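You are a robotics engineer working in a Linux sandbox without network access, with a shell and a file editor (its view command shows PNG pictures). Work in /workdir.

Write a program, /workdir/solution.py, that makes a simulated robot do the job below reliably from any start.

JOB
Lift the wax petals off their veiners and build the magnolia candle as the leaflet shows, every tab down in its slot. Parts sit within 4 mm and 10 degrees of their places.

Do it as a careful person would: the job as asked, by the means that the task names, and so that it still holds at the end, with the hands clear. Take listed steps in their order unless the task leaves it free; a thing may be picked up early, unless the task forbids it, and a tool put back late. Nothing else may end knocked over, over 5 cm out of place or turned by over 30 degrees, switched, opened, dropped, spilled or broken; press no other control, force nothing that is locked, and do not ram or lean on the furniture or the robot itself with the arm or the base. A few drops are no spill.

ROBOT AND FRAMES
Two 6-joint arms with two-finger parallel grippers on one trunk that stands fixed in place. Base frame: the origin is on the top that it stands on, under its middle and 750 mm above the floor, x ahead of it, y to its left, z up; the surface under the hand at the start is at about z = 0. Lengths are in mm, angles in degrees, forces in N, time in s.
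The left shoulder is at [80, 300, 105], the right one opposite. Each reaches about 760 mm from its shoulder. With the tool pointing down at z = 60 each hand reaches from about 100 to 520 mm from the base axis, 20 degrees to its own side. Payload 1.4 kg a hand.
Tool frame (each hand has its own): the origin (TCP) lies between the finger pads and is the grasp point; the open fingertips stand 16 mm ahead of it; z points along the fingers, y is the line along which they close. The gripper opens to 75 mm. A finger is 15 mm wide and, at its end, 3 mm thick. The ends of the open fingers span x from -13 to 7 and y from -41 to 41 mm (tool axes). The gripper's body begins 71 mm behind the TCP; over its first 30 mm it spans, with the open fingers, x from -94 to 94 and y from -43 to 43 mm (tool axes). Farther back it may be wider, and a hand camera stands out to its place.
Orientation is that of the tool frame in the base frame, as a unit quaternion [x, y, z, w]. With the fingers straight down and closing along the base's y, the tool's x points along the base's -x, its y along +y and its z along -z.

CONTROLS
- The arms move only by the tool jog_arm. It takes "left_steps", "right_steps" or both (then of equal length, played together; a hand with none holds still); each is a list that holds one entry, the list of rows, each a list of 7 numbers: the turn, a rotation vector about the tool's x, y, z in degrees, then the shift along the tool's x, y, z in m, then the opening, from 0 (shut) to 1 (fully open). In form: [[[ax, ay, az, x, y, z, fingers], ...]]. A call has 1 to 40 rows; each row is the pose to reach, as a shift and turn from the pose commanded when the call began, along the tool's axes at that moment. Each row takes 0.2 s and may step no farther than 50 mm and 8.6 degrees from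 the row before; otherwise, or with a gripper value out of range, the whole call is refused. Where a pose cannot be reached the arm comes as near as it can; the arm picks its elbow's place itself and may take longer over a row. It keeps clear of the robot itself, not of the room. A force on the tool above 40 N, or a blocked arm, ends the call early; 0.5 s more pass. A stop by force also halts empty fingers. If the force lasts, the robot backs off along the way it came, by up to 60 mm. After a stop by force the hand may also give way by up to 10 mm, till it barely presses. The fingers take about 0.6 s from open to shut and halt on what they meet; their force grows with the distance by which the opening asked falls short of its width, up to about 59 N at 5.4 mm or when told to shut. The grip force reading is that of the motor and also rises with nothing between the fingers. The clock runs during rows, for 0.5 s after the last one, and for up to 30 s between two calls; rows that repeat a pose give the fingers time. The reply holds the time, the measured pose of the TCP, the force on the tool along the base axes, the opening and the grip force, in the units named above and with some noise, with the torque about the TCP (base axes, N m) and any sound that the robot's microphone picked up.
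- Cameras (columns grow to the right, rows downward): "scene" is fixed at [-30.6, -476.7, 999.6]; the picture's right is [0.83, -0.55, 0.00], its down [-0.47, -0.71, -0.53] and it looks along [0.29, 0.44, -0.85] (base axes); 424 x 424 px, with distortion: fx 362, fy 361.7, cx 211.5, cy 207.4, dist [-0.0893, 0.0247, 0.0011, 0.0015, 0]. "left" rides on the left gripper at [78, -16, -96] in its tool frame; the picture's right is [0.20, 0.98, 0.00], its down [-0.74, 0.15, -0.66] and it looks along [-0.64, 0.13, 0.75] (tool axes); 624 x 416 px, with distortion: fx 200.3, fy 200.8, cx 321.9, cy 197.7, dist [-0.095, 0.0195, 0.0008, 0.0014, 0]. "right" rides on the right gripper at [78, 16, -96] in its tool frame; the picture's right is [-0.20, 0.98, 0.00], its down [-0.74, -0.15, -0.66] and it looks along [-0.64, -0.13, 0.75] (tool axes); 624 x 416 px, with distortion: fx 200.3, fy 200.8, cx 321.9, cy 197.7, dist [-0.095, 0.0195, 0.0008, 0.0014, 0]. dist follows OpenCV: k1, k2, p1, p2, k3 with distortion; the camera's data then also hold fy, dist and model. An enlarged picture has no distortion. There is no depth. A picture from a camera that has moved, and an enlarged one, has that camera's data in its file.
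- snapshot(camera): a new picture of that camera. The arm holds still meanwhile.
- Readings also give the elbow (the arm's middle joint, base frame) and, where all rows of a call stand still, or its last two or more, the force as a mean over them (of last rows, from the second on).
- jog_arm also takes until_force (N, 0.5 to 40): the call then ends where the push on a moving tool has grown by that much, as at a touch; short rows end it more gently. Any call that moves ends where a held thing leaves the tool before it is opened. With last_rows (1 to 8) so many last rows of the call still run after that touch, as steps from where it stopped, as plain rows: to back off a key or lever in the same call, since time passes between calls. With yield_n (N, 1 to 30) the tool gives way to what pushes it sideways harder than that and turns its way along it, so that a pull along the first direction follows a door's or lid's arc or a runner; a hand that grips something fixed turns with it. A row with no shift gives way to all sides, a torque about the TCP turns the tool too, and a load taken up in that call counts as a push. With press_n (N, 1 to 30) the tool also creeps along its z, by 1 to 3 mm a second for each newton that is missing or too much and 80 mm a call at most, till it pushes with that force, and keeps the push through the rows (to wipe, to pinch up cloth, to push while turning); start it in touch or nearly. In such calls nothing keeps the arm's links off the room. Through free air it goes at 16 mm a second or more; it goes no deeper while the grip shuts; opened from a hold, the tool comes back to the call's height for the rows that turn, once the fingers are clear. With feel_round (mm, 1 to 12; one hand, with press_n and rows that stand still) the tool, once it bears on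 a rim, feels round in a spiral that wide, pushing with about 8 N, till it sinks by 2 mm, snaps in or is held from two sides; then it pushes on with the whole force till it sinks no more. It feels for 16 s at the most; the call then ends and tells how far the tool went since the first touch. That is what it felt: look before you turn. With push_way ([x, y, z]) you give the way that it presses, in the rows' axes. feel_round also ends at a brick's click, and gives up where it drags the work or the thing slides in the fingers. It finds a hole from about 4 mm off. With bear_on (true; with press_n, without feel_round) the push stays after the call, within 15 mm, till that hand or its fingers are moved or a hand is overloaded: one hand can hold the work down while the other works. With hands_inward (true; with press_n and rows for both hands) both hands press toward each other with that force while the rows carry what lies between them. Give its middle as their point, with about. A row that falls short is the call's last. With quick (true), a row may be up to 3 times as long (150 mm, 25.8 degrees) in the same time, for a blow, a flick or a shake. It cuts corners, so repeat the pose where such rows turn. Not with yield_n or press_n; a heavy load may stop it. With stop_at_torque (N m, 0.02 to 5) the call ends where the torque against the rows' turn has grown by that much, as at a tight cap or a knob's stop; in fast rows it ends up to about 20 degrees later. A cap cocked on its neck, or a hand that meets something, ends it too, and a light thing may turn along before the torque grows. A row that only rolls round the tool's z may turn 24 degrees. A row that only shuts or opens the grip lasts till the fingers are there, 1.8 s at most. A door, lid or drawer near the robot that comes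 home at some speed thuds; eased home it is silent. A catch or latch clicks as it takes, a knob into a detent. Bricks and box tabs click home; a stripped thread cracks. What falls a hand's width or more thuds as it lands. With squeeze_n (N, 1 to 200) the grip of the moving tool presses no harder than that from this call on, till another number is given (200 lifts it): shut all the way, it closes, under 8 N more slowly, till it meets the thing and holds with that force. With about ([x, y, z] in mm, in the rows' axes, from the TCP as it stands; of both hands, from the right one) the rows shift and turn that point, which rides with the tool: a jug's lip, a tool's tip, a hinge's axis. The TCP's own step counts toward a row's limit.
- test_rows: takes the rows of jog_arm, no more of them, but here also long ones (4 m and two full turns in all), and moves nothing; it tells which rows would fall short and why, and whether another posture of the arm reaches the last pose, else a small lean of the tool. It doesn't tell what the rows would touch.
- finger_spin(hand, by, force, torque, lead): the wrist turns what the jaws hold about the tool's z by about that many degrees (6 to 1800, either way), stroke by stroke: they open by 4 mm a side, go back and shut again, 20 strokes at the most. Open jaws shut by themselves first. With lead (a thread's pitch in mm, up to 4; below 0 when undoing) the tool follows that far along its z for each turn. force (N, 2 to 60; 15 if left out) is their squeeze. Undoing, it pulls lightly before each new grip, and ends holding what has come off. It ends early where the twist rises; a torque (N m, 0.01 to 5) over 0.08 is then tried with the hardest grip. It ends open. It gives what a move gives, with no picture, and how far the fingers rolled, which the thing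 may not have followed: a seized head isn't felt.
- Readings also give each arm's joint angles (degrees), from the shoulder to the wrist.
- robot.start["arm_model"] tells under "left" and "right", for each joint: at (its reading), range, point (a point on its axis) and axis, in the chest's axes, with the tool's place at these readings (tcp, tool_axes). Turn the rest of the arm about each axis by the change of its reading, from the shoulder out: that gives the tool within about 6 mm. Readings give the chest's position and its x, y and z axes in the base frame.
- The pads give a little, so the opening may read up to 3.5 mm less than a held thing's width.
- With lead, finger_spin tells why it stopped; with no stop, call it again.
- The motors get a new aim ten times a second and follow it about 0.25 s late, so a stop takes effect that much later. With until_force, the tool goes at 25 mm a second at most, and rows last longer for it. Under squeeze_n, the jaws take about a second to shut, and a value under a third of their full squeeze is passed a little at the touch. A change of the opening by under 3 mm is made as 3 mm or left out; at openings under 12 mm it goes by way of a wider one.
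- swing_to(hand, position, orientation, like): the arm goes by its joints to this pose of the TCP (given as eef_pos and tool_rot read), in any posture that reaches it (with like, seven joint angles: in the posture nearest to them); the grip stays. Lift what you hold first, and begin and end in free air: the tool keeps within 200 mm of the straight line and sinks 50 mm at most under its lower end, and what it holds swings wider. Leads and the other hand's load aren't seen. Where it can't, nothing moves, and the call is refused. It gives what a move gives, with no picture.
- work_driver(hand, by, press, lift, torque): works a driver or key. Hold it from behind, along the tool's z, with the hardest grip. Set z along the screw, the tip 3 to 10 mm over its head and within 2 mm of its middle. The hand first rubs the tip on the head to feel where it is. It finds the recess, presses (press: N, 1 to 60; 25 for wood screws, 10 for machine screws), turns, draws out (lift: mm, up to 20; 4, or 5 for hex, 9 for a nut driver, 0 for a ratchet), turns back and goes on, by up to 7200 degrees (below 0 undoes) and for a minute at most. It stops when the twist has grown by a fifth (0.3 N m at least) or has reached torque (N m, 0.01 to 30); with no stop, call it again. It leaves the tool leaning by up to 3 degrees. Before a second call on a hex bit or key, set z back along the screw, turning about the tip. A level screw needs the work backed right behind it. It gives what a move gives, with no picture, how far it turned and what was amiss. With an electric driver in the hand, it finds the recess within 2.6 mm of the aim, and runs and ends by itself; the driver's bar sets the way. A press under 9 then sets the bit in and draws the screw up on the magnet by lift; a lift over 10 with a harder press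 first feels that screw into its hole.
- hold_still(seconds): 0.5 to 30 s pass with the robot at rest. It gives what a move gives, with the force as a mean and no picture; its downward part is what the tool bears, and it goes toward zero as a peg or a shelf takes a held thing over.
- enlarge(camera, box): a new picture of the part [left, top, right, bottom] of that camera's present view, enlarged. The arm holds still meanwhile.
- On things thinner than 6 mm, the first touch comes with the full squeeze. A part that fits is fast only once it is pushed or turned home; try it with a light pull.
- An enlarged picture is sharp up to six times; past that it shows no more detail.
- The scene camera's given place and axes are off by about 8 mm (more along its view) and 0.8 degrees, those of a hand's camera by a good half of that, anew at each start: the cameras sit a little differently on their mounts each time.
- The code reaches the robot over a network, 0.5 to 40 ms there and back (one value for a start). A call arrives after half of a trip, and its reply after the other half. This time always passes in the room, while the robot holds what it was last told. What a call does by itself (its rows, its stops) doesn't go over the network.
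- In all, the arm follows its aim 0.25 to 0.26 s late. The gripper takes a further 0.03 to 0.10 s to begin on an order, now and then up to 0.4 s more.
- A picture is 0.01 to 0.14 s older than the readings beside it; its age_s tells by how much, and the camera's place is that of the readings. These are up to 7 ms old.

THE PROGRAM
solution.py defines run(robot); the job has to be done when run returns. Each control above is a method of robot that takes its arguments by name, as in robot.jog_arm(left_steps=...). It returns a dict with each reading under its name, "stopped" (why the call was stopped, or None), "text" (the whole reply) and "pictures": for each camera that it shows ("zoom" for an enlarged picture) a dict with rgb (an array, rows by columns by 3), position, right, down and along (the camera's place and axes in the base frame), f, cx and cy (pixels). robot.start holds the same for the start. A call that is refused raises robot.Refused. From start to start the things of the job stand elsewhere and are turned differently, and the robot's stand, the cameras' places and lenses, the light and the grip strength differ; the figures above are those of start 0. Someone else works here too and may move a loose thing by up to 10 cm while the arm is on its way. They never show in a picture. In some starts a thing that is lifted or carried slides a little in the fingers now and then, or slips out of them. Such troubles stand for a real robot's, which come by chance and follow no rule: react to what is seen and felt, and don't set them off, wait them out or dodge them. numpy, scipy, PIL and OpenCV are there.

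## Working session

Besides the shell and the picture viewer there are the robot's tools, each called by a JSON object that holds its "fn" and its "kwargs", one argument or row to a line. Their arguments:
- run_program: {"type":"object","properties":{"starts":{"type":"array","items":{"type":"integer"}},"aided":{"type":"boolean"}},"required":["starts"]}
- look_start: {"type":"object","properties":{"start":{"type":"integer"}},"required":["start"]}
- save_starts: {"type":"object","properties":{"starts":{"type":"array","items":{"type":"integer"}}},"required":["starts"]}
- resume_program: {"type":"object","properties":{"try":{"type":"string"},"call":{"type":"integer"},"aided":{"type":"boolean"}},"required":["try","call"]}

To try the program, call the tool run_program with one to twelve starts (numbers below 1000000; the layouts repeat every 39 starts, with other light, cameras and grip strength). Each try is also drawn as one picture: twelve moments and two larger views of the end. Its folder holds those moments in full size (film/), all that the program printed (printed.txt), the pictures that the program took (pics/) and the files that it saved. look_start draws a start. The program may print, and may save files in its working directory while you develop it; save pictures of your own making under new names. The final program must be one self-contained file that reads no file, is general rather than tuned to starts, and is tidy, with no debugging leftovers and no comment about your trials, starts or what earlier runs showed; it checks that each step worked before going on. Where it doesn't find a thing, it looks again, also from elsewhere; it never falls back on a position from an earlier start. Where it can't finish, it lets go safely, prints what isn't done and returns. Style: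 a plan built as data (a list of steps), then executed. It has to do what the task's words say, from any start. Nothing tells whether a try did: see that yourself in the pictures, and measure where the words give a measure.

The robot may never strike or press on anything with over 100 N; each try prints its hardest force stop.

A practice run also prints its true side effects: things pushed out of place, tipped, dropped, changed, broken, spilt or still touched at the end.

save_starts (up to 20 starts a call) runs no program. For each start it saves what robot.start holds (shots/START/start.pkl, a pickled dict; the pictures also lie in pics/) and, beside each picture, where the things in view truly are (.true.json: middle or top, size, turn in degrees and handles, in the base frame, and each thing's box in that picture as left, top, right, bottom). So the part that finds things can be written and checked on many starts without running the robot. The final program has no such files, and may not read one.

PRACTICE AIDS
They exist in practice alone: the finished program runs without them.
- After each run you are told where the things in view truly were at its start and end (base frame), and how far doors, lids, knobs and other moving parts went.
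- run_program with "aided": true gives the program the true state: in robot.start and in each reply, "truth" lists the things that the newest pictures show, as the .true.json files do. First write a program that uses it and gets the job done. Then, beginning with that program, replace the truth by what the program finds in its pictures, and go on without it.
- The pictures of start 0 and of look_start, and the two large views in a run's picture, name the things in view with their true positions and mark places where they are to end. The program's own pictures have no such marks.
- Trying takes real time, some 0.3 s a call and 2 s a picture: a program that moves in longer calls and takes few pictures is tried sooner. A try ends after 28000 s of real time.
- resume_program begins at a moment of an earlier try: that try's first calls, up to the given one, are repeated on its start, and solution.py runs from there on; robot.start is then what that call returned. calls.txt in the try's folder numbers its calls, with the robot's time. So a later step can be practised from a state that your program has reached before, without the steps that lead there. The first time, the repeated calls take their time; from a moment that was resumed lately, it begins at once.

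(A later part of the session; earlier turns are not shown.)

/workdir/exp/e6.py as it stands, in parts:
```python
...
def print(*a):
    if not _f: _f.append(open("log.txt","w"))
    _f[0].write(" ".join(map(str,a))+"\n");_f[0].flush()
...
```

```bash
cd /workdir; ls; ls parts exp src runs; cat parts/a_geometry.py parts/b_arm.py
```

```text
__pycache__
exp
mont.py
parts
pics
plot.py
runs
shots
show.py
solution.py
src
start0
v
exp:
armerr.py
armfit.py
base0.py
basefit.py
clear.py
cover.py
e1.py
e2.py
e3.py
e4.py
e5.py
e6.py
fing.py
mock.py
petal0.py
petalfit.py
pink.npy
small.py
t1.py
vis.py
white.npy

parts:
a_geometry.py
b_arm.py
c_room.py

runs:
002_start1
003_start0
004_start0
005_start0
005_start39
006_start0
006_start39
007_start0
008_start0
009_start0
009_start1
009_start2
009_start3
009_start4
009_start5
010_start10
010_start5
011_start10
011_start13
011_start3
011_start4
011_start5
011_start8
012_start10
012_start13
012_start3
012_start4
012_start5
012_start8

src:
k0.py
"""Builds the magnolia candle: white petals, then the heart, then pink petals.

The hand cameras fit shape models to the outlines that they see. That calibrates the arms on
the flower base, finds the parts, and measures each held part against its slot before it goes in.
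Lengths are in mm and angles in degrees; a pose is a 4 x 4 matrix, a twist is (radians, mm).
"""
import itertools
from dataclasses import dataclass, field

import cv2
import numpy as np
from scipy.interpolate import CubicSpline
from scipy.ndimage import gaussian_filter1d
from scipy.optimize import least_squares
from scipy.spatial.transform import Rotation

cv2.setNumThreads(1)


class Setback(Exception):
    """A step went wrong in a way that a fresh look and another try may mend."""


# ---------------------------------------------------------------- geometry

DOWN = np.diag([-1.0, 1.0, -1.0])
UP = np.array([0.0, 0.0, 1.0])


def rot(axis, degrees):
    angle = np.radians(np.asarray(degrees, float))
    i = "xyz".index(axis)
    j, k = (i + 1) % 3, (i + 2) % 3
    R = np.zeros(angle.shape + (3, 3))
    R[..., i, i] = 1
    R[..., j, j] = R[..., k, k] = np.cos(angle)
    R[..., k, j] = np.sin(angle)
    R[..., j, k] = -R[..., k, j]
    return R


def pose(R=np.eye(3), at=(0, 0, 0)):
    at = np.asarray(at, float)
    T = np.zeros(np.broadcast_shapes(R.shape[:-2], at.shape[:-1]) + (4, 4))
    T[..., :3, :3], T[..., :3, 3], T[..., 3, 3] = R, at, 1
    return T


def inv(T):
    R = np.swapaxes(T[..., :3, :3], -1, -2)
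    return pose(R, -(R @ T[..., :3, 3:])[..., 0])


def apply(T, points):
    """Maps one point or a list of points through one pose or a stack of poses."""
    points = np.asarray(points, float)
    if points.ndim == 1:
        return T[..., :3, :3] @ points + T[..., :3, 3]
    return points @ np.swapaxes(T[..., :3, :3], -1, -2) + T[..., None, :3, 3]


def raised(T, height):
    return pose(at=np.multiply.outer(height, UP)) @ T


def from_twist(twist):
    return pose(Rotation.from_rotvec(twist[..., :3]).as_matrix(), twist[..., 3:])


def to_twist(T):
    return np.concatenate([Rotation.from_matrix(T[..., :3, :3]).as_rotvec(), T[..., :3, 3]], -1)


def adjoint(T):
    """Carries a twist from the frame T to the frame in which T is given."""
    R = T[:3, :3]
    return np.block([[R, np.zeros((3, 3))], [np.cross(T[:3, 3], R.T).T, R]])


def spread(degrees, mm):
    """Covariance of a twist, from its standard deviations."""
    return np.diag(np.r_[np.radians(degrees) * np.ones(3), mm * np.ones(3)] ** 2)


def norm(v):
    return np.linalg.norm(v, axis=-1)


def unit(v):
    return v / np.maximum(norm(v), 1e-9)[..., None]


def angle_between(a, b):
    return np.degrees(np.arccos(np.clip((unit(a) * unit(b)).sum(-1), -1, 1)))


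def grid(*axes):
    """All combinations of the given values, one row each."""
    return np.stack(np.meshgrid(*axes, indexing="ij"), -1).reshape(-1, len(axes)).astype(float)


# ---------------------------------------------------------------- arms

SIDES = {"left": 1.0, "right": -1.0}
UPPER_ARM, FOREARM, WRIST = 264.0, np.array([245.0, 0, 60]), 74.0
WRIST_TO_TCP = np.array([44.0, 0, 166.3])
JOINT_LOW = np.array([-140.0, -60, 2, -88, -75, -118])
JOINT_HIGH = np.array([140.0, 118, 170, 88, 75, 118])
FULL_OPENING = 75.0
JOINT_SCATTER = 0.12        # how far friction lets a joint stop from where it was sent
JOINT_SETS = np.array(list(itertools.product([False, True], repeat=6)))


def chain(side, q):
    """Elbow, wrist and tool pose at the joint angles q."""
    R = rot("z", q[..., 0])
    shoulder = [60, 300 * side, 105] + R @ [20, 0, 0]
    R = R @ rot("y", q[..., 1])
    elbow = shoulder + R @ [0, 0, UPPER_ARM]
    R = R @ rot("y", q[..., 2] - 90)
    wrist = elbow + R @ FOREARM
    R = R @ rot("y", q[..., 3] - 90)
    wrist = wrist - R @ [0, 0, WRIST]
    R = R @ rot("x", q[..., 4]) @ DOWN @ rot("z", q[..., 5])
    return elbow, wrist, pose(R, wrist + R @ WRIST_TO_TCP)


def forward(side, q):
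    return chain(side, q)[2]


def inverse(side, T):
    """Joint angles for the tool pose T; NaN where it is out of reach."""
    x, y, z = np.moveaxis(apply(T, -WRIST_TO_TCP) - [60, 300 * side, 105], -1, 0)
    yaw = np.arctan2(y, x)
    Q = rot("z", -np.degrees(yaw)) @ T[..., :3, :3] @ DOWN
    lean = np.arctan2(Q[..., 0, 2], Q[..., 2, 2])
    out, up = np.hypot(x, y) - 20 + WRIST * np.sin(lean), z + WRIST * np.cos(lean)
    forearm = norm(FOREARM)
    cosine = (out ** 2 + up ** 2 - UPPER_ARM ** 2 - forearm ** 2) / (2 * UPPER_ARM * forearm)
    bend = np.arccos(np.where(abs(cosine) <= 1, cosine, np.nan))
    lift = np.arctan2(out, up) - np.arctan2(forearm * np.sin(bend), UPPER_ARM + forearm * cosine)
    elbow = bend + np.arctan2(FOREARM[2], FOREARM[0])
    return np.degrees(np.stack([yaw, lift, elbow, lean + np.pi - lift - elbow,
                                np.arcsin(np.clip(-Q[..., 1, 2], -1, 1)),
                                -np.arctan2(Q[..., 1, 0], Q[..., 1, 1])], -1))


def margin(q):
    """Degrees left before the nearest joint limit."""
    return np.nan_to_num(np.minimum(q - JOINT_LOW, JOINT_HIGH - q).min(-1), nan=-99.0)


def camera_pose(data):
    return pose(np.c_[data["right"], data["down"], data["along"]], data["position"])


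class Arm:
    """One arm. Joint angles are as the motors read them, poses are calibrated."""

    def __init__(self, robot, name):
        self.robot, self.name, self.side = robot, name, SIDES[name]
        self.offsets, self.mount_error = np.zeros(6), np.zeros(6)
        self.band_bias = np.zeros((2, 6))
        self.opening = FULL_OPENING
        self.read(robot.start)
        self.command = self.q
        self.lens = robot.start["pictures"][name]
        self.nominal_mount = inv(forward(self.side, self.q)) @ camera_pose(self.lens)

    def read(self, reply):
        s, j = self.side, reply[self.name + "_joint angles"]
        q = np.array([-s * j[0], j[1], j[3], j[4], s * (j[5] - 90), -s * j[6]])
        tcp = forward(s, q)[:3, 3]
        J = (forward(s, q + 0.01 * np.eye(6))[:, :3, 3] - tcp) / 0.01
        self.q = q + J @ np.linalg.solve(J.T @ J + 4 * np.eye(3), reply[self.name + "_eef_pos"] - tcp)
        self.width = reply[self.name + "_gripper_width"]

    @property
    def mount(self):
        return self.nominal_mount @ from_twist(self.mount_error)

    def tool(self, q=None):
        return forward(self.side, (self.q if q is None else q) + self.offsets)

    def solve(self, T):
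        return inverse(self.side, T) - self.offsets

    def band(self, q, direction):
        """How far the command must lead each joint for it to move against its friction."""
        reach = norm(chain(self.side, q)[1][..., :2] - [60, 300 * self.side])
        half = np.zeros_like(q) + [0.36, 0, 0.75, 0.7, 0.65, 0.58]
        half[..., 1] = np.clip(0.1 + 0.0026 * reach, 0.5, 1.5)
        bias = self.band_bias
        return direction * (half + (bias[0] - bias[1]) / 2) + bias.mean(0)

    def synchronise(self):
        """Makes the robot's commanded pose known: the pose where the arm stands."""
        T, s = forward(self.side, self.q), self.side
        q = self.command = self.q
        try:
            self.read(self.robot.swing_to(
                hand=self.name, position=T[:3, 3].tolist(),
                orientation=Rotation.from_matrix(T[:3, :3]).as_quat().tolist(),
                like=[float(a) for a in (-s * q[0], q[1], 0, q[2], q[3], 90 + s * q[4], -s * q[5])]))
        except self.robot.Refused:
            self.read(self.robot.hold_still(seconds=0.5))

    def send(self, commands, **options):
        """Plays joint commands as rows; raises Setback if the robot didn't follow them all."""
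        rows = []
        for a, b in zip([self.command, *commands], commands):
            parts = int(self.steps(a, b, 44, 8.0) + 1)
            rows += list(np.linspace(a, b, parts + 1)[1:])
        for first in range(0, len(rows), 21):
            chunk = np.array(rows[first:first + 21])
            twists = to_twist(inv(forward(self.side, self.command)) @ forward(self.side, chunk))
            steps = np.c_[np.degrees(twists[:, :3]), twists[:, 3:] / 1000,
                          np.full(len(chunk), self.opening / FULL_OPENING)]
            try:
                reply = self.robot.jog_arm(**{self.name + "_steps": [steps.tolist()]}, **options)
            except self.robot.Refused as refusal:
                self.synchronise()
                raise Setback(f"a move was refused: {refusal}")
            self.read(reply)
            self.command = chunk[-1]
            if reply["stopped"] or "short by" in reply["text"]:
                self.synchronise()
                raise Setback(f"the {self.name} arm stopped short: {reply['stopped']}")

    def steps(self, a, b, mm, degrees):
        """Length of the joint move from a to b, in steps of at most the given size."""
        T = forward(self.side, np.linspace(a, b, 5))
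        twists = to_twist(inv(T[:-1]) @ T[1:])
        return 4 * max(norm(twists[:, 3:]).max() / mm, np.degrees(norm(twists[:, :3])).max() / degrees)

    def follow(self, waypoints, pace=36.0, rest=2):
        """Moves through joint waypoints at up to pace mm a row, leading each joint by its friction."""
        start, commands, direction = self.q, [], np.zeros(6)
        for a, b in zip([start, *waypoints], waypoints):
            direction = np.where(abs(b - a) > 0.02, np.sign(b - a), direction)
            parts = int(self.steps(a, b, pace, min(7.0, pace / 2.5)) + 1)
            path = np.linspace(a, b, parts + 1)[1 if commands else 0:]
            commands += list(path + self.band(path, direction))
        self.send(commands + commands[-1:] * rest)
        moved = (direction != 0) & (abs(self.q - start) > 0.08) & (rest > 0)
        lag = np.clip(self.command - self.q - self.band(self.q, direction), -0.3, 0.3)
        self.band_bias[0] += 0.35 * lag * (moved & (direction > 0))
        self.band_bias[1] += 0.35 * lag * (moved & (direction < 0))
        self.band_bias = np.clip(self.band_bias, -0.5, 0.5)

    def rates(self, frame):
        """Turn and shift of a frame that rides on the tool, per degree of each joint, in base axes."""
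        here, moved = self.tool() @ frame, self.tool(self.q + 0.01 * np.eye(6)) @ frame
        turns = Rotation.from_matrix(moved[:, :3, :3] @ here[:3, :3].T).as_rotvec(degrees=True)
        return np.c_[turns, moved[:, :3, 3] - here[:3, 3]].T / 0.01

    def miss(self, frame, goal):
        """Turn (degrees) and shift that would bring a frame on the tool to its goal."""
        here = self.tool() @ frame
        turn = Rotation.from_matrix(goal[:3, :3] @ here[:3, :3].T).as_rotvec(degrees=True)
        return np.r_[turn, goal[:3, 3] - here[:3, 3]]

    def correction(self, frame, goal, tolerance):
        """The joint move that best mends the miss, given that every joint that moves adds scatter."""
        J, miss = self.rates(frame) / tolerance[:, None], self.miss(frame, goal) / tolerance
        sets = J * JOINT_SETS[:, None, :]
        moves = np.linalg.pinv(sets) @ miss
        moves = np.clip(self.q + moves, JOINT_LOW + 1.5, JOINT_HIGH - 1.5) - self.q
        cost = norm(moves @ J.T - miss) ** 2 + JOINT_SCATTER ** 2 * (sets ** 2).sum((1, 2))
        best = cost[1:].argmin() + 1
        return moves[best] * JOINT_SETS[best]

    def settle(self, frame, goal, tolerance, tries=6):
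        """Nudges a frame on the tool to within tolerance (turns, then shifts) of its goal."""
        tolerance, shove = np.asarray(tolerance, float), np.zeros(6)
        for _ in range(tries):
            if (abs(self.miss(frame, goal)) <= tolerance).all():
                return True
            before, move = self.q, self.correction(frame, goal, tolerance)
            self.follow([before + move + np.sign(move) * (shove - 0.04) * (abs(move) > 0.04)], pace=6, rest=1)
            shove = np.where((abs(move) > 0.02) & (abs(self.q - before) < 0.04), shove + 0.1, 0)
        return bool((abs(self.miss(frame, goal)) <= tolerance).all())

    def set_fingers(self, opening, **options):
        self.opening = float(np.clip(opening, 0, FULL_OPENING))
        self.send([self.q + self.band(self.q, 0)] * 3, **options)
```

```bash
cd /workdir; cat parts/c_room.py; cat exp/e6.py
```

```text
# ---------------------------------------------------------------- room

# A finger's cross-sections in the tool frame: z, x of its back edge, thickness.
FINGER = np.array([[16, -5.5, 2.8], [8, -11.8, 4.4], [0, -18, 6.1], [-9, -25, 8], [-20, -36, 11.4],
                   [-32, -49, 15], [-42, -71, 21], [-50, -92, 25], [-68, -94, 27]])
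FINGER_FRONT = 6.5
CELL, CORNER, CELLS = 4.0, np.array([-160.0, -900.0]), (240, 450)
LEVELS = (1.0, 9, 17, 25, 33, 41, 49, 60, 75, 100)
TALL = 1000.0


def finger_points(opening):
    points = []
    for z, back, thickness in FINGER[:6]:
        across = np.linspace(back, FINGER_FRONT, int((FINGER_FRONT - back) / 10) + 2)
        outer = opening / 2 + thickness
        points += [grid(across, [-outer, outer], [z]), grid(across[[0, -1]], [-opening / 2, opening / 2], [z])]
    return np.concatenate(points)


def palm_points(side, opening):
    outer = opening / 2 + 26
    return np.concatenate([
        grid([-71, -45, -20, 6], np.linspace(-outer, outer, 2), [-42]),
        grid([-94], np.linspace(-outer, outer, 6), [-50, -72]),
        grid([-50, 10], np.linspace(-outer, outer, 5), [-70]),
        grid([-75, -15], [-25, 25], [-110, -150]),
        grid([84], [-16 * side - 12, -16 * side + 12], [-92]),
        grid([68, 101], [-16 * side - 12, -16 * side + 12], [-108]),
        grid([20, 45], [-10 * side], [-115])])


def arm_points(side, q):
    """Points round the elbow, the wrist and the wrist's motor."""
    elbow, wrist, _ = chain(side, q)
    R = rot("z", q[..., 0]) @ rot("y", q[..., 1:4].sum(-1) - 180)
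    ring = grid([-35, 35], [-35, 35], [0])
    return np.concatenate([elbow[..., None, :] + ring, wrist[..., None, :] + ring,
                           apply(pose(R, wrist), grid([100], [-28, 28], [-35, 70]))], -2)


def cells(points):
    index = ((points[..., :2] - CORNER) * (1 / CELL)).astype(int)
    return np.clip(index[..., 0], 0, CELLS[0] - 1), np.clip(index[..., 1], 0, CELLS[1] - 1)


def widened(heights, mm):
    size = 2 * round(mm / CELL) + 1
    return cv2.dilate(heights, cv2.getStructuringElement(cv2.MORPH_ELLIPSE, (size, size)))


class Room:
    """Heights of what stands on the table: a place is free from where bare table shows through it."""

    def __init__(self):
        centres = CORNER + CELL * (grid(*map(np.arange, CELLS)) + 0.5)
        self.centres = centres.reshape(*CELLS, 2).astype(np.float32)
        x, y = np.moveaxis(self.centres, -1, 0)
        # Only the air between and above the hands' home places is taken as free unseen.
        self.unseen = np.where((abs(y) < 430) & (x < 560), np.maximum(95, 1.5 * (x - 440)), TALL).astype(np.float32)
        self.seen = np.full(CELLS, TALL, np.float32)

    def near(self, point, radius):
        return norm(self.centres - np.float32(point[:2])) < radius

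    def carve(self, picture, bare):
        for level in LEVELS:
            index = np.nonzero(self.seen > level)
            points = np.c_[self.centres[index], np.full(len(index[0]), level)]
            free = picture.lookup(bare, points) > 0
            self.seen[index[0][free], index[1][free]] = level if level > LEVELS[0] else 0

    def heights(self):
        heights = np.minimum(self.seen, self.unseen)
        for foot, radius, height in (((60, 300), 50, 160), ((60, -300), 50, 160), ((0, 0), 40, TALL)):
            heights[self.near(foot, radius)] = height
        return heights


class Obstacles:
    """A height map made ready for checking one arm's postures against it."""

    def __init__(self, arm, heights):
        self.arm = arm
        self.tight, self.medium, self.wide = (widened(heights, mm) for mm in (4, 8, 20))
        x, y = np.moveaxis(CORNER + CELL * grid(*map(np.arange, CELLS)).reshape(*CELLS, 2), -1, 0)
        self.walls = np.where(np.hypot(x - 60, y - 300 * arm.side) < 100, 0, self.wide)

    @staticmethod
    def above(heights, points):
        return (points[..., 2] - heights[cells(points)]).min(-1)

    def hand_room(self, q, opening, finger_map, palm_map):
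        arm = self.arm
        T = arm.tool(q)
        palm = np.minimum(self.above(palm_map, apply(T, palm_points(arm.side, opening))),
                          self.above(self.walls, arm_points(arm.side, q + arm.offsets)) - 35)
        return self.above(finger_map, apply(T, finger_points(opening))), palm

    def in_transit(self, q, opening, load=None):
        """Air under the lowest point of the hand and its load, with a wide berth."""
        air = np.minimum(*self.hand_room(q, opening, self.wide, self.wide))
        if load is None:
            return air
        return np.minimum(air, self.above(self.wide, apply(self.arm.tool(q), load)))

    def lifted(self, q, height):
        """Postures that take the tool straight up from q, leaning outward only where they must."""
        arm, path = self.arm, []
        T, leans = arm.tool(q), np.arange(0, 50, 1.5)
        swing = rot("z", q[0]) @ rot("y", -leans) @ rot("z", -q[0])
        for rise in np.linspace(0, height, int(height / 20) + 2)[1:] if height > 0 else []:
            options = arm.solve(pose(swing @ T[:3, :3], T[:3, 3] + rise * UP))
            fits = margin(options) > min(2.0, margin(q))
            if not fits.any():
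                break
            path.append(options[fits.argmax()])
        return path

    def route(self, goal, opening, load=None):
        """Waypoints from the present posture to goal: up, across and down, as low as is safe."""
        arm = self.arm
        points = np.concatenate([finger_points(opening), palm_points(arm.side, opening)]
                                + ([] if load is None else [load]))
        lowest = [apply(arm.tool(q), points)[:, 2].min() for q in (arm.q, goal)]
        for folded, level in itertools.product((False, True), (0, 45, 70, 95, 120, 150, 190)):
            up, down = (self.lifted(q, level - low) for q, low in zip((arm.q, goal), lowest))
            across = [([arm.q] + up)[-1], ([goal] + down)[-1]]
            if folded:
                across[1:1] = [np.r_[q[0], -8, 75, 80, 0, q[5]] for q in across]
            path = np.concatenate([np.linspace(a, b, int(arm.steps(a, b, 12, 4)) + 2)
                                   for a, b in zip(across, across[1:])])
            if self.in_transit(path, opening, load).min() > 12:
                return up + across[1:-1] + down[::-1] + [goal]
        raise Setback(f"no free way for the {arm.name} arm")

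    def viewpoints(self, target, distances, opening, load=None):
        """Safe postures that show the target clear of the hand, and the camera's place in each."""
        arm = self.arm
        yaw, lean, side = grid(np.arange(-180, 180, 20), np.arange(-10, 60, 12), np.arange(-48, 49, 12)).T
        bearing = np.degrees(np.arctan2(target[1] - 300 * arm.side, target[0] - 60))
        R = rot("z", bearing) @ rot("y", -lean) @ rot("x", side) @ DOWN @ rot("z", yaw)
        sights = unit(np.array([[0, -0.3, 1], [-0.4, -0.4, 1], [0.4, -0.4, 1], [0, -0.6, 1]]))
        spots = apply(arm.mount, np.concatenate([d * sights for d in distances]))
        q = arm.solve(pose(R[:, None], target - spots @ R.transpose(0, 2, 1)).reshape(-1, 4, 4))
        q = q[(margin(q) > 4) & (abs(q[:, 0]) < 110)]
        q = q[self.in_transit(q, opening, load) > 20]
        return q, (arm.tool(q) @ arm.mount)[:, :3, 3]
import pickle,time,json
np.set_printoptions(precision=2,suppress=True,linewidth=170)
_f=[]
def print(*a):
    if not _f: _f.append(open("log.txt","w"))
    _f[0].write(" ".join(map(str,a))+"\n");_f[0].flush()
def project(arm,X):
    c=apply(inv(arm.tool()@arm.mount),X);u=c[:2]/c[2];L=arm.lens;k1,k2=L['dist'][:2];r2=u@u
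    return u*(1+k1*r2+k2*r2*r2)*L['f']+[L['cx'],L['cy']],c
def run(robot):
    A={h:Arm(robot,h) for h in SIDES};room=Room();log=[];things={}
    def note(r):
        for t in r.get('truth') or []:
            things[(t['name'],tuple(t['centre']))]=t
    note(robot.start)
    def keep(a,r,key,tag,X=None):
        p=r['pictures'][key];note(r)
        log.append(dict(arm=a.name,q=a.q.copy(),tag=tag,X=X,width=a.width,jpg=cv2.imencode('.png',p['rgb'])[1],pic={k:v for k,v in p.items() if k!='rgb'}))
    def zoom(a,X,size,tag):
        u,c=project(a,X);hh=max(size/2*a.lens['f']/c[2],35);w=1.5*hh
        if c[2]<20 or not(25<u[0]<599 and 25<u[1]<391): return False
        x0=np.clip(u[0]-w,0,624-2*w);y0=np.clip(u[1]-hh,0,416-2*hh)
        keep(a,robot.enlarge(camera=a.name,box=[int(x0),int(y0),int(x0+2*w),int(y0+2*hh)]),'zoom',tag,X);return True
    for a in A.values():
        t0=a.q.copy();a.synchronise();print('sync',a.q-t0)
    O={h:Obstacles(a,room.heights()) for h,a in A.items()}
    park={h:np.array([0,-25,100,84,0,0.]) for h in A}
    for h,a in A.items(): a.follow(O[h].lifted(a.q,70));a.follow([np.r_[a.q[0],park[h][1:]],park[h]]);print(a.tool()[:3,3])
    seen={}
    def base():
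        for t in things.values():
            x,y=t['centre'][:2]
            if t['name']=='flower base': return np.array([x,y,25.])
            if t['name']=='small casting veiner' and x in(392,342):
                for d in(200,285):
                    if (y+d)%50==45: return np.array([x-57,y+d,25.])
            if t['name']=='large casting veiner' and x in(399,349):
                for d in(200,285):
                    if (y-d)%50==45: return np.array([x-64,y-d,25.])
    for h,a in sorted(A.items(),key=lambda e:-e[1].side*(base()[1] if base() is not None else 1)):
        s=a.side;done=[]
        for tx,ty,ex,ey in((390,60,360,90),(200,60,220,90),(200,420,230,330),(430,400,380,330),(330,230,300,230)):
            X=np.array([tx,ty*s,0.]);E=np.array([ex,ey*s,320.]);t0=time.process_time()
            q,eye=O[h].viewpoints(X,(280,340),75);cost=norm(eye-E)/30+abs(q-a.q).max(1)/80;k=cost.argmin();r=O[h].route(q[k],75);t1=time.process_time()
            a.follow(r,rest=3);print(h,X,len(q),eye[k],a.q-q[k],'%.2f'%(t1-t0))
            keep(a,robot.snapshot(camera=h),h,'survey')
            B=base()
            if B is not None and project(a,B)[0][1]<215: zoom(a,B,150,'base')
            for key,t in list(things.items()):
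                if 'petal' in t['name'] or 'heart' in t['name'] or ('veiner' in t['name'] and t['centre'][1]%2==0):
                    X=np.array(t['centre'][:2]+[12]);u,c=project(a,X);e=(a.tool()@a.mount)[:3,3]
                    if seen.get(key,0)<(1 if 'veiner' in key[0] else 2) and u[1]<190 and angle_between(e-X,UP)<42 and zoom(a,X,120,t['name']): seen[key]=seen.get(key,0)+1
        B=base();q,eye=O[h].viewpoints(B,(170,230,300,400),75);dist=norm(eye-B);ok=angle_between(eye-B,UP)<50;q,dist=q[ok],dist[ok];done=[a.q]
        w=np.array([2,1.5,1.5,1.5,1,.4])
        for i in range(7):
            k=(np.min([norm((q-d)*w) for d in done],0)-dist/6).argmax();done.append(q[k]);
            try: a.follow(O[h].route(q[k],75),rest=3)
            except Setback as e: print(e,q[k]);continue
            print(h,'cal',q[k],dist[k],a.q-q[k]);zoom(a,B,150,'base')
            if i in(1,4): keep(a,robot.snapshot(camera=h),h,'survey')
            if i in(0,3):
                for o in((75,30) if i==0 else (55,)):
                    a.set_fingers(o);zoom(a,apply(a.tool(),[0,0,-5]),100,'fingers')
                a.set_fingers(75)
        a.follow(O[h].route(park[h],75));print(a.band_bias)
        if B[1]*s>0: a.follow([park[h]+[55*s,0,0,0,0,0]])
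        q0=a.q.copy();a.synchronise();print('sync',a.q-q0)
    pickle.dump(dict(log=log,things=list(things.values()),mount={h:a.nominal_mount for h,a in A.items()},lens={h:{k:v for k,v in a.lens.items() if k!='rgb'} for h,a in A.items()}),open('log.pkl','wb'))
```

```bash
cd /workdir; cat exp/vis.py exp/base0.py exp/petal0.py; cat exp/mock.py plot.py mont.py; python3 -c "
import numpy as np
np.set_printoptions(precision=2,suppress=True,linewidth=170)
print(np.load('exp/white.npy'));print(np.load('exp/pink.npy'))"
```

```text
import sys;sys.path.insert(0,'src');sys.path.insert(0,'.')
from k0 import *
from mont import montage
from scipy.optimize import least_squares
from scipy.ndimage import gaussian_filter1d
def T6(v): return pose(Ro.from_rotvec(v[:3]).as_matrix(),v[3:6])
def ap(T,X): return X@T[:3,:3].T+T[:3,3]
def pin(p,Xc): return Xc[...,:2]/Xc[...,2:]*p['f']+[p['cx'],p['cy']]
def sample(F,uv):
    sh=uv.shape[:-1];uv=uv.reshape(-1,2).astype(np.float32);n=len(uv);pad=(-n)%1000
    uv=np.r_[uv,np.zeros((pad,2),np.float32)].reshape(-1,1000,2)
    o=cv2.remap(F,uv,None,cv2.INTER_LINEAR,borderMode=cv2.BORDER_REPLICATE)
    return o.reshape((-1,)+F.shape[2:])[:n].reshape(sh+F.shape[2:])
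def search(F,uv,nrm,rad,step=0.5):
    """largest rise of F along nrm"""
    s=np.arange(-rad-1,rad+1+1e-6,step);tan=nrm[:,::-1]*[1,-1]
    P=sum(sample(F,uv[:,None]+s[None,:,None]*nrm[:,None]+k*tan[:,None]) for k in(-1,0,1))/3
    G=gaussian_filter1d(P,0.6/step,axis=1,order=1)/step
    k=np.argmax((G*np.exp(-0.5*(s/(rad*1.2))**2))[:,2:-2],1)+2;i=np.arange(len(k))
    a,b,c=G[i,k-1],G[i,k],G[i,k+1];d=np.clip(0.5*(a-c)/np.minimum(a-2*b+c,-1e-9),-1,1)
    H,W=F.shape[:2];ok=(uv[:,0]>3)&(uv[:,0]<W-4)&(uv[:,1]>3)&(uv[:,1]<H-4)
    return s[k]+d*step,b*ok
def draw(p,uvs,scale=2,flip=True,crop=None):
    im=cv2.resize(np.ascontiguousarray(p['rgb'][:,:,::-1]),None,fx=scale,fy=scale,interpolation=cv2.INTER_CUBIC)
    cols=[(0,0,255),(255,0,0),(0,255,255),(255,255,0),(255,0,255)]
    for c,uv in zip(cols,uvs):
        for u in uv:
            if np.isfinite(u).all() and abs(u).max()<5000: cv2.circle(im,tuple(np.round(((u+0.5)*scale-0.5)*16).astype(int)),16,c,-1,cv2.LINE_AA,4)
    if crop is not None:
        a=np.concatenate(uvs);lo=np.maximum(((a.min(0)-crop)*scale).astype(int),0);hi=((a.max(0)+crop)*scale).astype(int);im=im[lo[1]:hi[1],lo[0]:hi[0]]
    return np.ascontiguousarray(im[::-1,::-1]) if flip else im
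from vis import *
SL=[]
for k in range(5):
    SL.append(pose(rot('z',72*k),rot('z',72*k)@[32,0,28]));SL.append(pose(rot('z',72*k+36),rot('z',72*k+36)@[18,0,36]))
X=[];N=[]
for S in SL:
    for n,h,t,l in(([1,0,0],2.22,[0,1,0],5.32),([-1,0,0],2.22,[0,1,0],5.32),([0,1,0],5.32,[1,0,0],2.22),([0,-1,0],5.32,[1,0,0],2.22)):
        n=np.array(n,float);t=np.array(t,float)
        for u in ([-.7,-.35,0,.35,.7] if n[0] else [-.4,.4]):
            X.append(ap(S,n*h+t*u*l-[0,0,1.22]));N.append(S[:3,:3]@n)
SX=np.array(X);SN=np.array(N);a=np.radians(np.arange(0,360,4));RN=np.c_[np.cos(a),np.sin(a),0*a]
def bmodel(eye):
    v=eye-SX;vis=((-SN+[0,0,1])*v).sum(1)/np.linalg.norm(v,axis=1)/1.414
    X=[SX,SX+1.22*SN+[0,0,1.22]];N=[SN,SN];K=[0,1];V=[vis>0.3,(vis>0.3)|(vis<0)];n=RN
    for R,z,f,k in((40.12,28,1.3,2),(62,14,2.2,3)):
        c=n*(R-f)+[0,0,z-f];v=eye-c;v/=np.linalg.norm(v,axis=1)[:,None];vr=(v*n).sum(1);m=(n*v[:,2:]-vr[:,None]*[0,0,1]);m/=np.linalg.norm(m,axis=1)[:,None]
        X.append(c+f*m);N.append(n);K.append(k);V.append(vr<-0.05)
        if k==2: X.append(n*R+[0,0,14]);N.append(n);K.append(k);V.append(vr>0.1)
    K=np.concatenate([[k]*len(x) for k,x in zip(K,X)]);V=np.concatenate(V)
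    return np.concatenate(X)[V],np.concatenate(N)[V],K[V]
def bfeats(p):
    I=cv2.GaussianBlur(p['rgb'].astype(np.float32),(0,0),0.5);g=np.log(I[...,1]+10);b=np.log((I[...,2]+10)/(I[...,1]+10))
    return [g,g,b,-b]
def jac(p,T,X,nr):
    c=ap(T,X);g=np.c_[nr,-(nr*c[:,:2]).sum(1)/c[:,2]]*p['f']/c[:,2:];g=g@T[:3,:3]
    return np.c_[np.cross(X,g),g]
def fitbase(p,T):
    F=bfeats(p);g=F[0];k=p['f']/T[2,3]
    D=cv2.GaussianBlur(g,(0,0),4*k)-cv2.GaussianBlur(g,(0,0),k);best=(-9,)
    D=D*(cv2.GaussianBlur((F[2]<-0.27).astype(np.float32),(0,0),2.5*k)>0.5)
    sh=np.stack(np.meshgrid(*[np.arange(-35,36,1.)*k]*2),-1).reshape(-1,1,2)
    for yaw in range(-8,9,2):
      for sc in(0.92,0.96,1,1.04,1.08):
        Tt=T@pose(rot('z',yaw),[0,0,0]);Tt[:3,3]*=sc
        uv=pin(p,ap(Tt,np.array([S[:3,3] for S in SL]+[[0,0,36]])));s=sample(D,uv+sh).mean(1);i=s.argmax()
        if s[i]>best[0]: best=(s[i],Tt,sh[i,0],yaw,sc)
    Tt=best[1];c=ap(Tt,np.array([0,0,32.]));c2=c/c[2]+np.r_[best[2]/p['f'],0]
    T=pose(Ro.align_vectors([c2/np.linalg.norm(c2)],[c/np.linalg.norm(c)])[0].as_matrix(),[0,0,0])@Tt
    for it,rad in enumerate([8,6,5,4,3,2,2,1.5,1.5]):
        X,N,K=bmodel(inv(T)[:3,3]);uv=pin(p,ap(T,X));t=pin(p,ap(T,X+0.1*np.cross([0,0,1],N)))-uv;nr=t[:,::-1]*[1,-1];nr/=np.linalg.norm(nr,axis=1)[:,None];nr*=np.sign((nr*(pin(p,ap(T,X+0.1*N))-uv)).sum(1))[:,None]
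        d=np.zeros(len(X));w=d.copy()
        for k in range(4):
            m=K==k;d[m],w[m]=search(F[k],uv[m],nr[m],rad)
        ok=(w>np.array([0.06,0.02,0.03,0.015])[K])&((K!=1)|(it>4));J=jac(p,T,X,nr)[ok];d=d[ok];v=np.zeros(6)
        for k in range(6):
            r=d-J@v;w=1/(1+(r/max(0.3,rad/5))**2);v=np.linalg.solve(J.T@(J*w[:,None])+np.eye(6)*1e-3,J.T@(w*d))
        T=T@T6(v)
    return T,(abs(r)<0.4).sum()/len(X)
if __name__=='__main__':
  for run in sys.argv[1:]:
    L=pickle.load(open(run+'/log.pkl','rb'));W=pose(rot('z',-108),[335,45,0]);q=[]
    for e in L:
        if e['tag'] in('base','small'):
            e['T'],e['q']=fitbase(e['pic'],inv(campose(e['pic']))@W);q.append(e['q'])
    print(np.round(q,2));pickle.dump(L,open(run+'/log2.pkl','wb'))
from vis import *
from scipy.interpolate import CubicSpline
UK=np.array([0,.07,.15,.25,.35,.45,.55,.65,.75,.83,.9,.95,.985,1]);UU=np.r_[0,.035,.07,.11,np.arange(.15,.86,.05),.88,.91,.935,.955,.972,.985,.995]
V=np.array([-1,-.75,-.5,-.25,0,.25,.5,.75,1]);NK=len(UK)-1
def init(kind):
    u=UK[:-1]
    if kind=='white': L,th,W,cup=74,[68,56,45],28,5
    else: L,th,W,cup=54,[32,32,22],17.5,4
    w=W*np.interp(u,[0,.15,.35,.62,.8,.9,.95,.985],[4.7/W,.48 if kind=='white' else .36,.8 if kind=='white' else .68,1,.88,.66,.48,.27])
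    return np.r_[L,th,0,1.75,4.75,12,1.2,0.6,3,2,0,0,w,cup*(w/W)**2]
def verts(P):
    L,a,b,c,c3,tx,ty,Lt,chy,chx,t0,t1,x0,z0=P[:14];w=P[14:14+NK];h=P[14+NK:]
    uu=np.linspace(0,1,201);q=2*uu-1;th=np.radians(b+(c-a)/2*q+((a+c)/2-b)*q*q+c3*q*(q*q-1))
    cx=x0+np.r_[0,np.cumsum(np.sin((th[1:]+th[:-1])/2))]*L/200;cz=z0+np.r_[0,np.cumsum(np.cos((th[1:]+th[:-1])/2))]*L/200
    f=lambda y:np.interp(UU,uu,y);th=f(th);C=np.c_[f(cx),0*UU,f(cz)];N=np.c_[-np.cos(th),0*UU,np.sin(th)]
    sp=lambda y:CubicSpline(np.sqrt(1-UK)[::-1],np.r_[y,0][::-1])(np.sqrt(1-UU))
    w=sp(w);h=sp(h);t=t0+(t1-t0)*UU
    M=C[:,None]+N[:,None]*(h[:,None]*V**2)[...,None]+(w[:,None]*V)[...,None]*[0,1,0]
    top=M+N[:,None]*t[:,None,None]/2;bot=M-N[:,None]*t[:,None,None]/2
    blade=np.concatenate([top,bot[:,::-1]],1)
    ring=lambda x,y,z:[[-x,-y,z],[-x,y,z],[x,y,z],[x,-y,z]]
    tab=np.array([ring(tx-chx,ty-chy,-Lt),ring(tx,ty,-Lt+2.0),ring(tx,ty,-Lt*.66),ring(tx,ty,-Lt*.33),ring(tx,ty,0)])
    return np.r_[blade.reshape(-1,3),tab.reshape(-1,3)]
def tube(n,m,o):
    F=[]
    for i in range(n-1):
        for j in range(m):
            a,b,c,d=i*m+j,i*m+(j+1)%m,(i+1)*m+(j+1)%m,(i+1)*m+j;F+=[(a,b,c),(a,c,d)]
    for j in range(m//2-1):
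        a,b,c,d=j,j+1,m-2-j,m-1-j;k=(n-1)*m;F+=[(a,c,b),(a,d,c),(k+a,k+b,k+c),(k+a,k+c,k+d)]
    return np.array(F)+o
FA=np.r_[tube(len(UU),18,0),tube(5,4,len(UU)*18)]
ed={}
for i,f in enumerate(FA):
    for k in range(3): ed.setdefault(tuple(sorted((f[k],f[(k+1)%3]))),[]).append((i,f[(k+2)%3]))
EV=np.array(list(ed));EF=np.array([[a[0] for a in v] for v in ed.values()]);EO=np.array([v[0][1] for v in ed.values()])
def cr(a,b): return a[...,0]*b[...,1]-a[...,1]*b[...,0]
def sil(p,T,X,gap=5):
    uv=pin(p,ap(T,X));s=cr(uv[FA[:,1]]-uv[FA[:,0]],uv[FA[:,2]]-uv[FA[:,0]])>0;e=np.nonzero(s[EF[:,0]]!=s[EF[:,1]])[0]
    m=np.zeros(p['rgb'].shape[:2],np.uint8)
    for f in np.round(uv[FA[s]]*16).astype(np.int32): cv2.fillConvexPoly(m,f,1,8,4)
    d=uv[EV[e,1]]-uv[EV[e,0]];l=np.linalg.norm(d,axis=1);n=np.round(l/gap+0.2).astype(int);k=np.repeat(np.arange(len(e)),n);t=(np.concatenate([np.arange(i) for i in n])+.5)/n[k]
    e=e[k];nr=d[k][:,::-1]*[1,-1]/l[k,None];nr*=-np.sign(((uv[EO[e]]-uv[EV[e,0]])*nr).sum(1))[:,None]
    q=uv[EV[e,0]]+d[k]*t[:,None];ok=sample(m.astype(np.float32),q+1.6*nr)<0.3
    return EV[e][ok],t[ok],nr[ok],m
def onedge(X,ev,t): return X[ev[:,0]]*(1-t[:,None])+X[ev[:,1]]*t[:,None]
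def pfeat(p):
    I=cv2.GaussianBlur(p['rgb'].astype(np.float32),(0,0),0.5);k=np.median(I[...,0]/(I[...,1]+1));
    return np.tanh((I[...,0]-min(k,0.85)*I[...,1])/30),I
import pickle,json,glob,os,sys,numpy as np
from scipy.spatial.transform import Rotation
class Mock:
    class Refused(Exception): pass
    def __init__(s,n,G):
        s.G=G;s.start=pickle.load(open('/workdir/shots/%d/start.pkl'%n,'rb'));s.truth=[t for f in glob.glob('/workdir/shots/%d/pics/*.true.json'%n) for t in json.load(open(f))['things']];s.start['truth']=s.truth
        s.q={h:G['Arm'](s,h).q for h in G['SIDES']};s.t=0;s.w={h:75. for h in s.q};s.calls=0
    def reply(s,**k):
        r=dict(stopped=None,text='',truth=s.truth,time_s=s.t,**k);s.calls+=1;s.t+=.5
        for h,q in s.q.items():
            d=s.G['SIDES'][h];r[h+'_joint angles']=[-d*q[0],q[1],0,q[2],q[3],90+d*q[4],-d*q[5]];r[h+'_eef_pos']=s.G['forward'](d,q)[:3,3];r[h+'_gripper_width']=s.w[h]
        return r
    def swing_to(s,**k): return s.reply()
    def hold_still(s,seconds): s.t+=seconds;return s.reply()
    def jog_arm(s,**k):
        G=s.G
        for h in s.q:
            if h+'_steps' in k:
                d=G['SIDES'][h];T=G['forward'](d,s.q[h]);rows=np.array(k[h+'_steps'][0]);s.t+=.2*len(rows)
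                P=T@G['from_twist'](np.c_[np.radians(rows[:,:3]),rows[:,3:6]*1000]);A=np.r_[[T],P];tw=G['to_twist'](G['inv'](A[:-1])@A[1:])
                assert G['norm'](tw[:,3:]).max()<50 and np.degrees(G['norm'](tw[:,:3])).max()<8.6
                q=G['inverse'](d,P);assert G['margin'](q).min()>-.5,q[G['margin'](q).argmin()];s.q[h]=q[-1];s.w[h]=rows[-1,6]*75
        return s.reply()
    def snapshot(s,camera): return s.reply(pictures=s.start['pictures'])
    def enlarge(s,camera,box): return s.reply(pictures={'zoom':s.start['pictures'][camera]})
if __name__=='__main__':
    os.makedirs('/tmp/mock',exist_ok=True);os.chdir('/tmp/mock')
    for n in map(int,sys.argv[1:]):
        G={};exec(compile(open('/workdir/solution.py').read(),'/workdir/solution.py','exec'),G);m=Mock(n,G);G['run'](m);print(n,m.t,m.calls)
import numpy as np,cv2
def plot(series,w=420,h=300,title='',line=True):
    im=np.full((h,w,3),255,np.uint8);xs=np.concatenate([s[0] for s in series]);ys=np.concatenate([s[1] for s in series])
    x0,x1,y0,y1=xs.min(),xs.max()+1e-9,ys.min(),ys.max()+1e-9
    f=lambda x,y:(int(40+(x-x0)/(x1-x0)*(w-50)),int(h-20-(y-y0)/(y1-y0)*(h-40)))
    cols=[(0,0,220),(220,0,0),(0,150,0),(0,160,220),(200,0,200),(150,150,0),(0,0,0),(120,120,120)]
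    for v in np.linspace(y0,y1,5): cv2.line(im,f(x0,v),f(x1,v),(225,225,225));cv2.putText(im,'%.2f'%v,(0,f(x0,v)[1]),0,.35,(0,0,0))
    for v in np.linspace(x0,x1,5): cv2.line(im,f(v,y0),f(v,y1),(225,225,225));cv2.putText(im,'%.1f'%v,(f(v,y0)[0]-10,h-5),0,.35,(0,0,0))
    for k,(x,y) in enumerate(series):
        p=[f(a,b) for a,b in zip(x,y)]
        for a in p: cv2.circle(im,a,2,cols[k%8],-1)
        if line:
            for a,b in zip(p,p[1:]): cv2.line(im,a,b,cols[k%8])
    cv2.putText(im,title,(45,12),0,.45,(0,0,0));return im
def grid(ims,cols,out='v/a.png'):
    while len(ims)%cols: ims.append(ims[0]*0)
    cv2.imwrite(out,np.vstack([np.hstack(ims[i:i+cols]) for i in range(0,len(ims),cols)]))
import sys,cv2,numpy as np
def montage(ims,cols,scale=1.0,labels=None):
    ims=[cv2.resize(i,None,fx=scale,fy=scale,interpolation=cv2.INTER_CUBIC if scale>1 else cv2.INTER_AREA) if scale!=1 else i.copy() for i in ims]
    h=max(i.shape[0] for i in ims); w=max(i.shape[1] for i in ims)
    rows=(len(ims)+cols-1)//cols
    out=np.zeros((rows*h,cols*w,3),np.uint8)
    for k,i in enumerate(ims):
        if labels: cv2.putText(i,str(labels[k]),(4,16),0,0.5,(0,255,255),1)
        out[(k//cols)*h:(k//cols)*h+i.shape[0],(k%cols)*w:(k%cols)*w+i.shape[1]]=i
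    return out
if __name__=='__main__':
    out,cols,scale=sys.argv[1],int(sys.argv[2]),float(sys.argv[3])
    fs=sys.argv[4:]
    ims=[]
    for f in fs:
        i=cv2.imread(f)
        if i.shape[1]==624: i=np.ascontiguousarray(i[::-1,::-1])
        ims.append(i)
    cv2.imwrite(out,montage(ims,cols,scale,[f.split('/')[-1][:-4] for f in fs]))
[69.63 32.87 68.42 45.35  3.63  1.93  4.85 13.86  0.98  0.15  2.94  2.88 -0.85 -1.1   3.6  10.55 15.51 20.71 24.67 27.17 28.13 27.74 25.71 22.56 18.16 13.21  7.08 -0.23
  0.58  1.6   2.7   4.83  7.22  7.72  6.92  6.62  5.49  3.42  1.51  0.24]
[60.38 12.54 43.74 25.31  1.08  1.84  5.07 11.06  1.18 -0.03  2.95  2.8  -1.13 -1.84  5.24  5.27  7.33 11.19 15.15 18.32 20.05 20.04 18.63 16.33 13.1   9.5   4.95 -0.78
  0.31  0.59  0.61  1.44  3.52  4.62  3.86  3.77  3.35  1.96  0.64  0.07]
```

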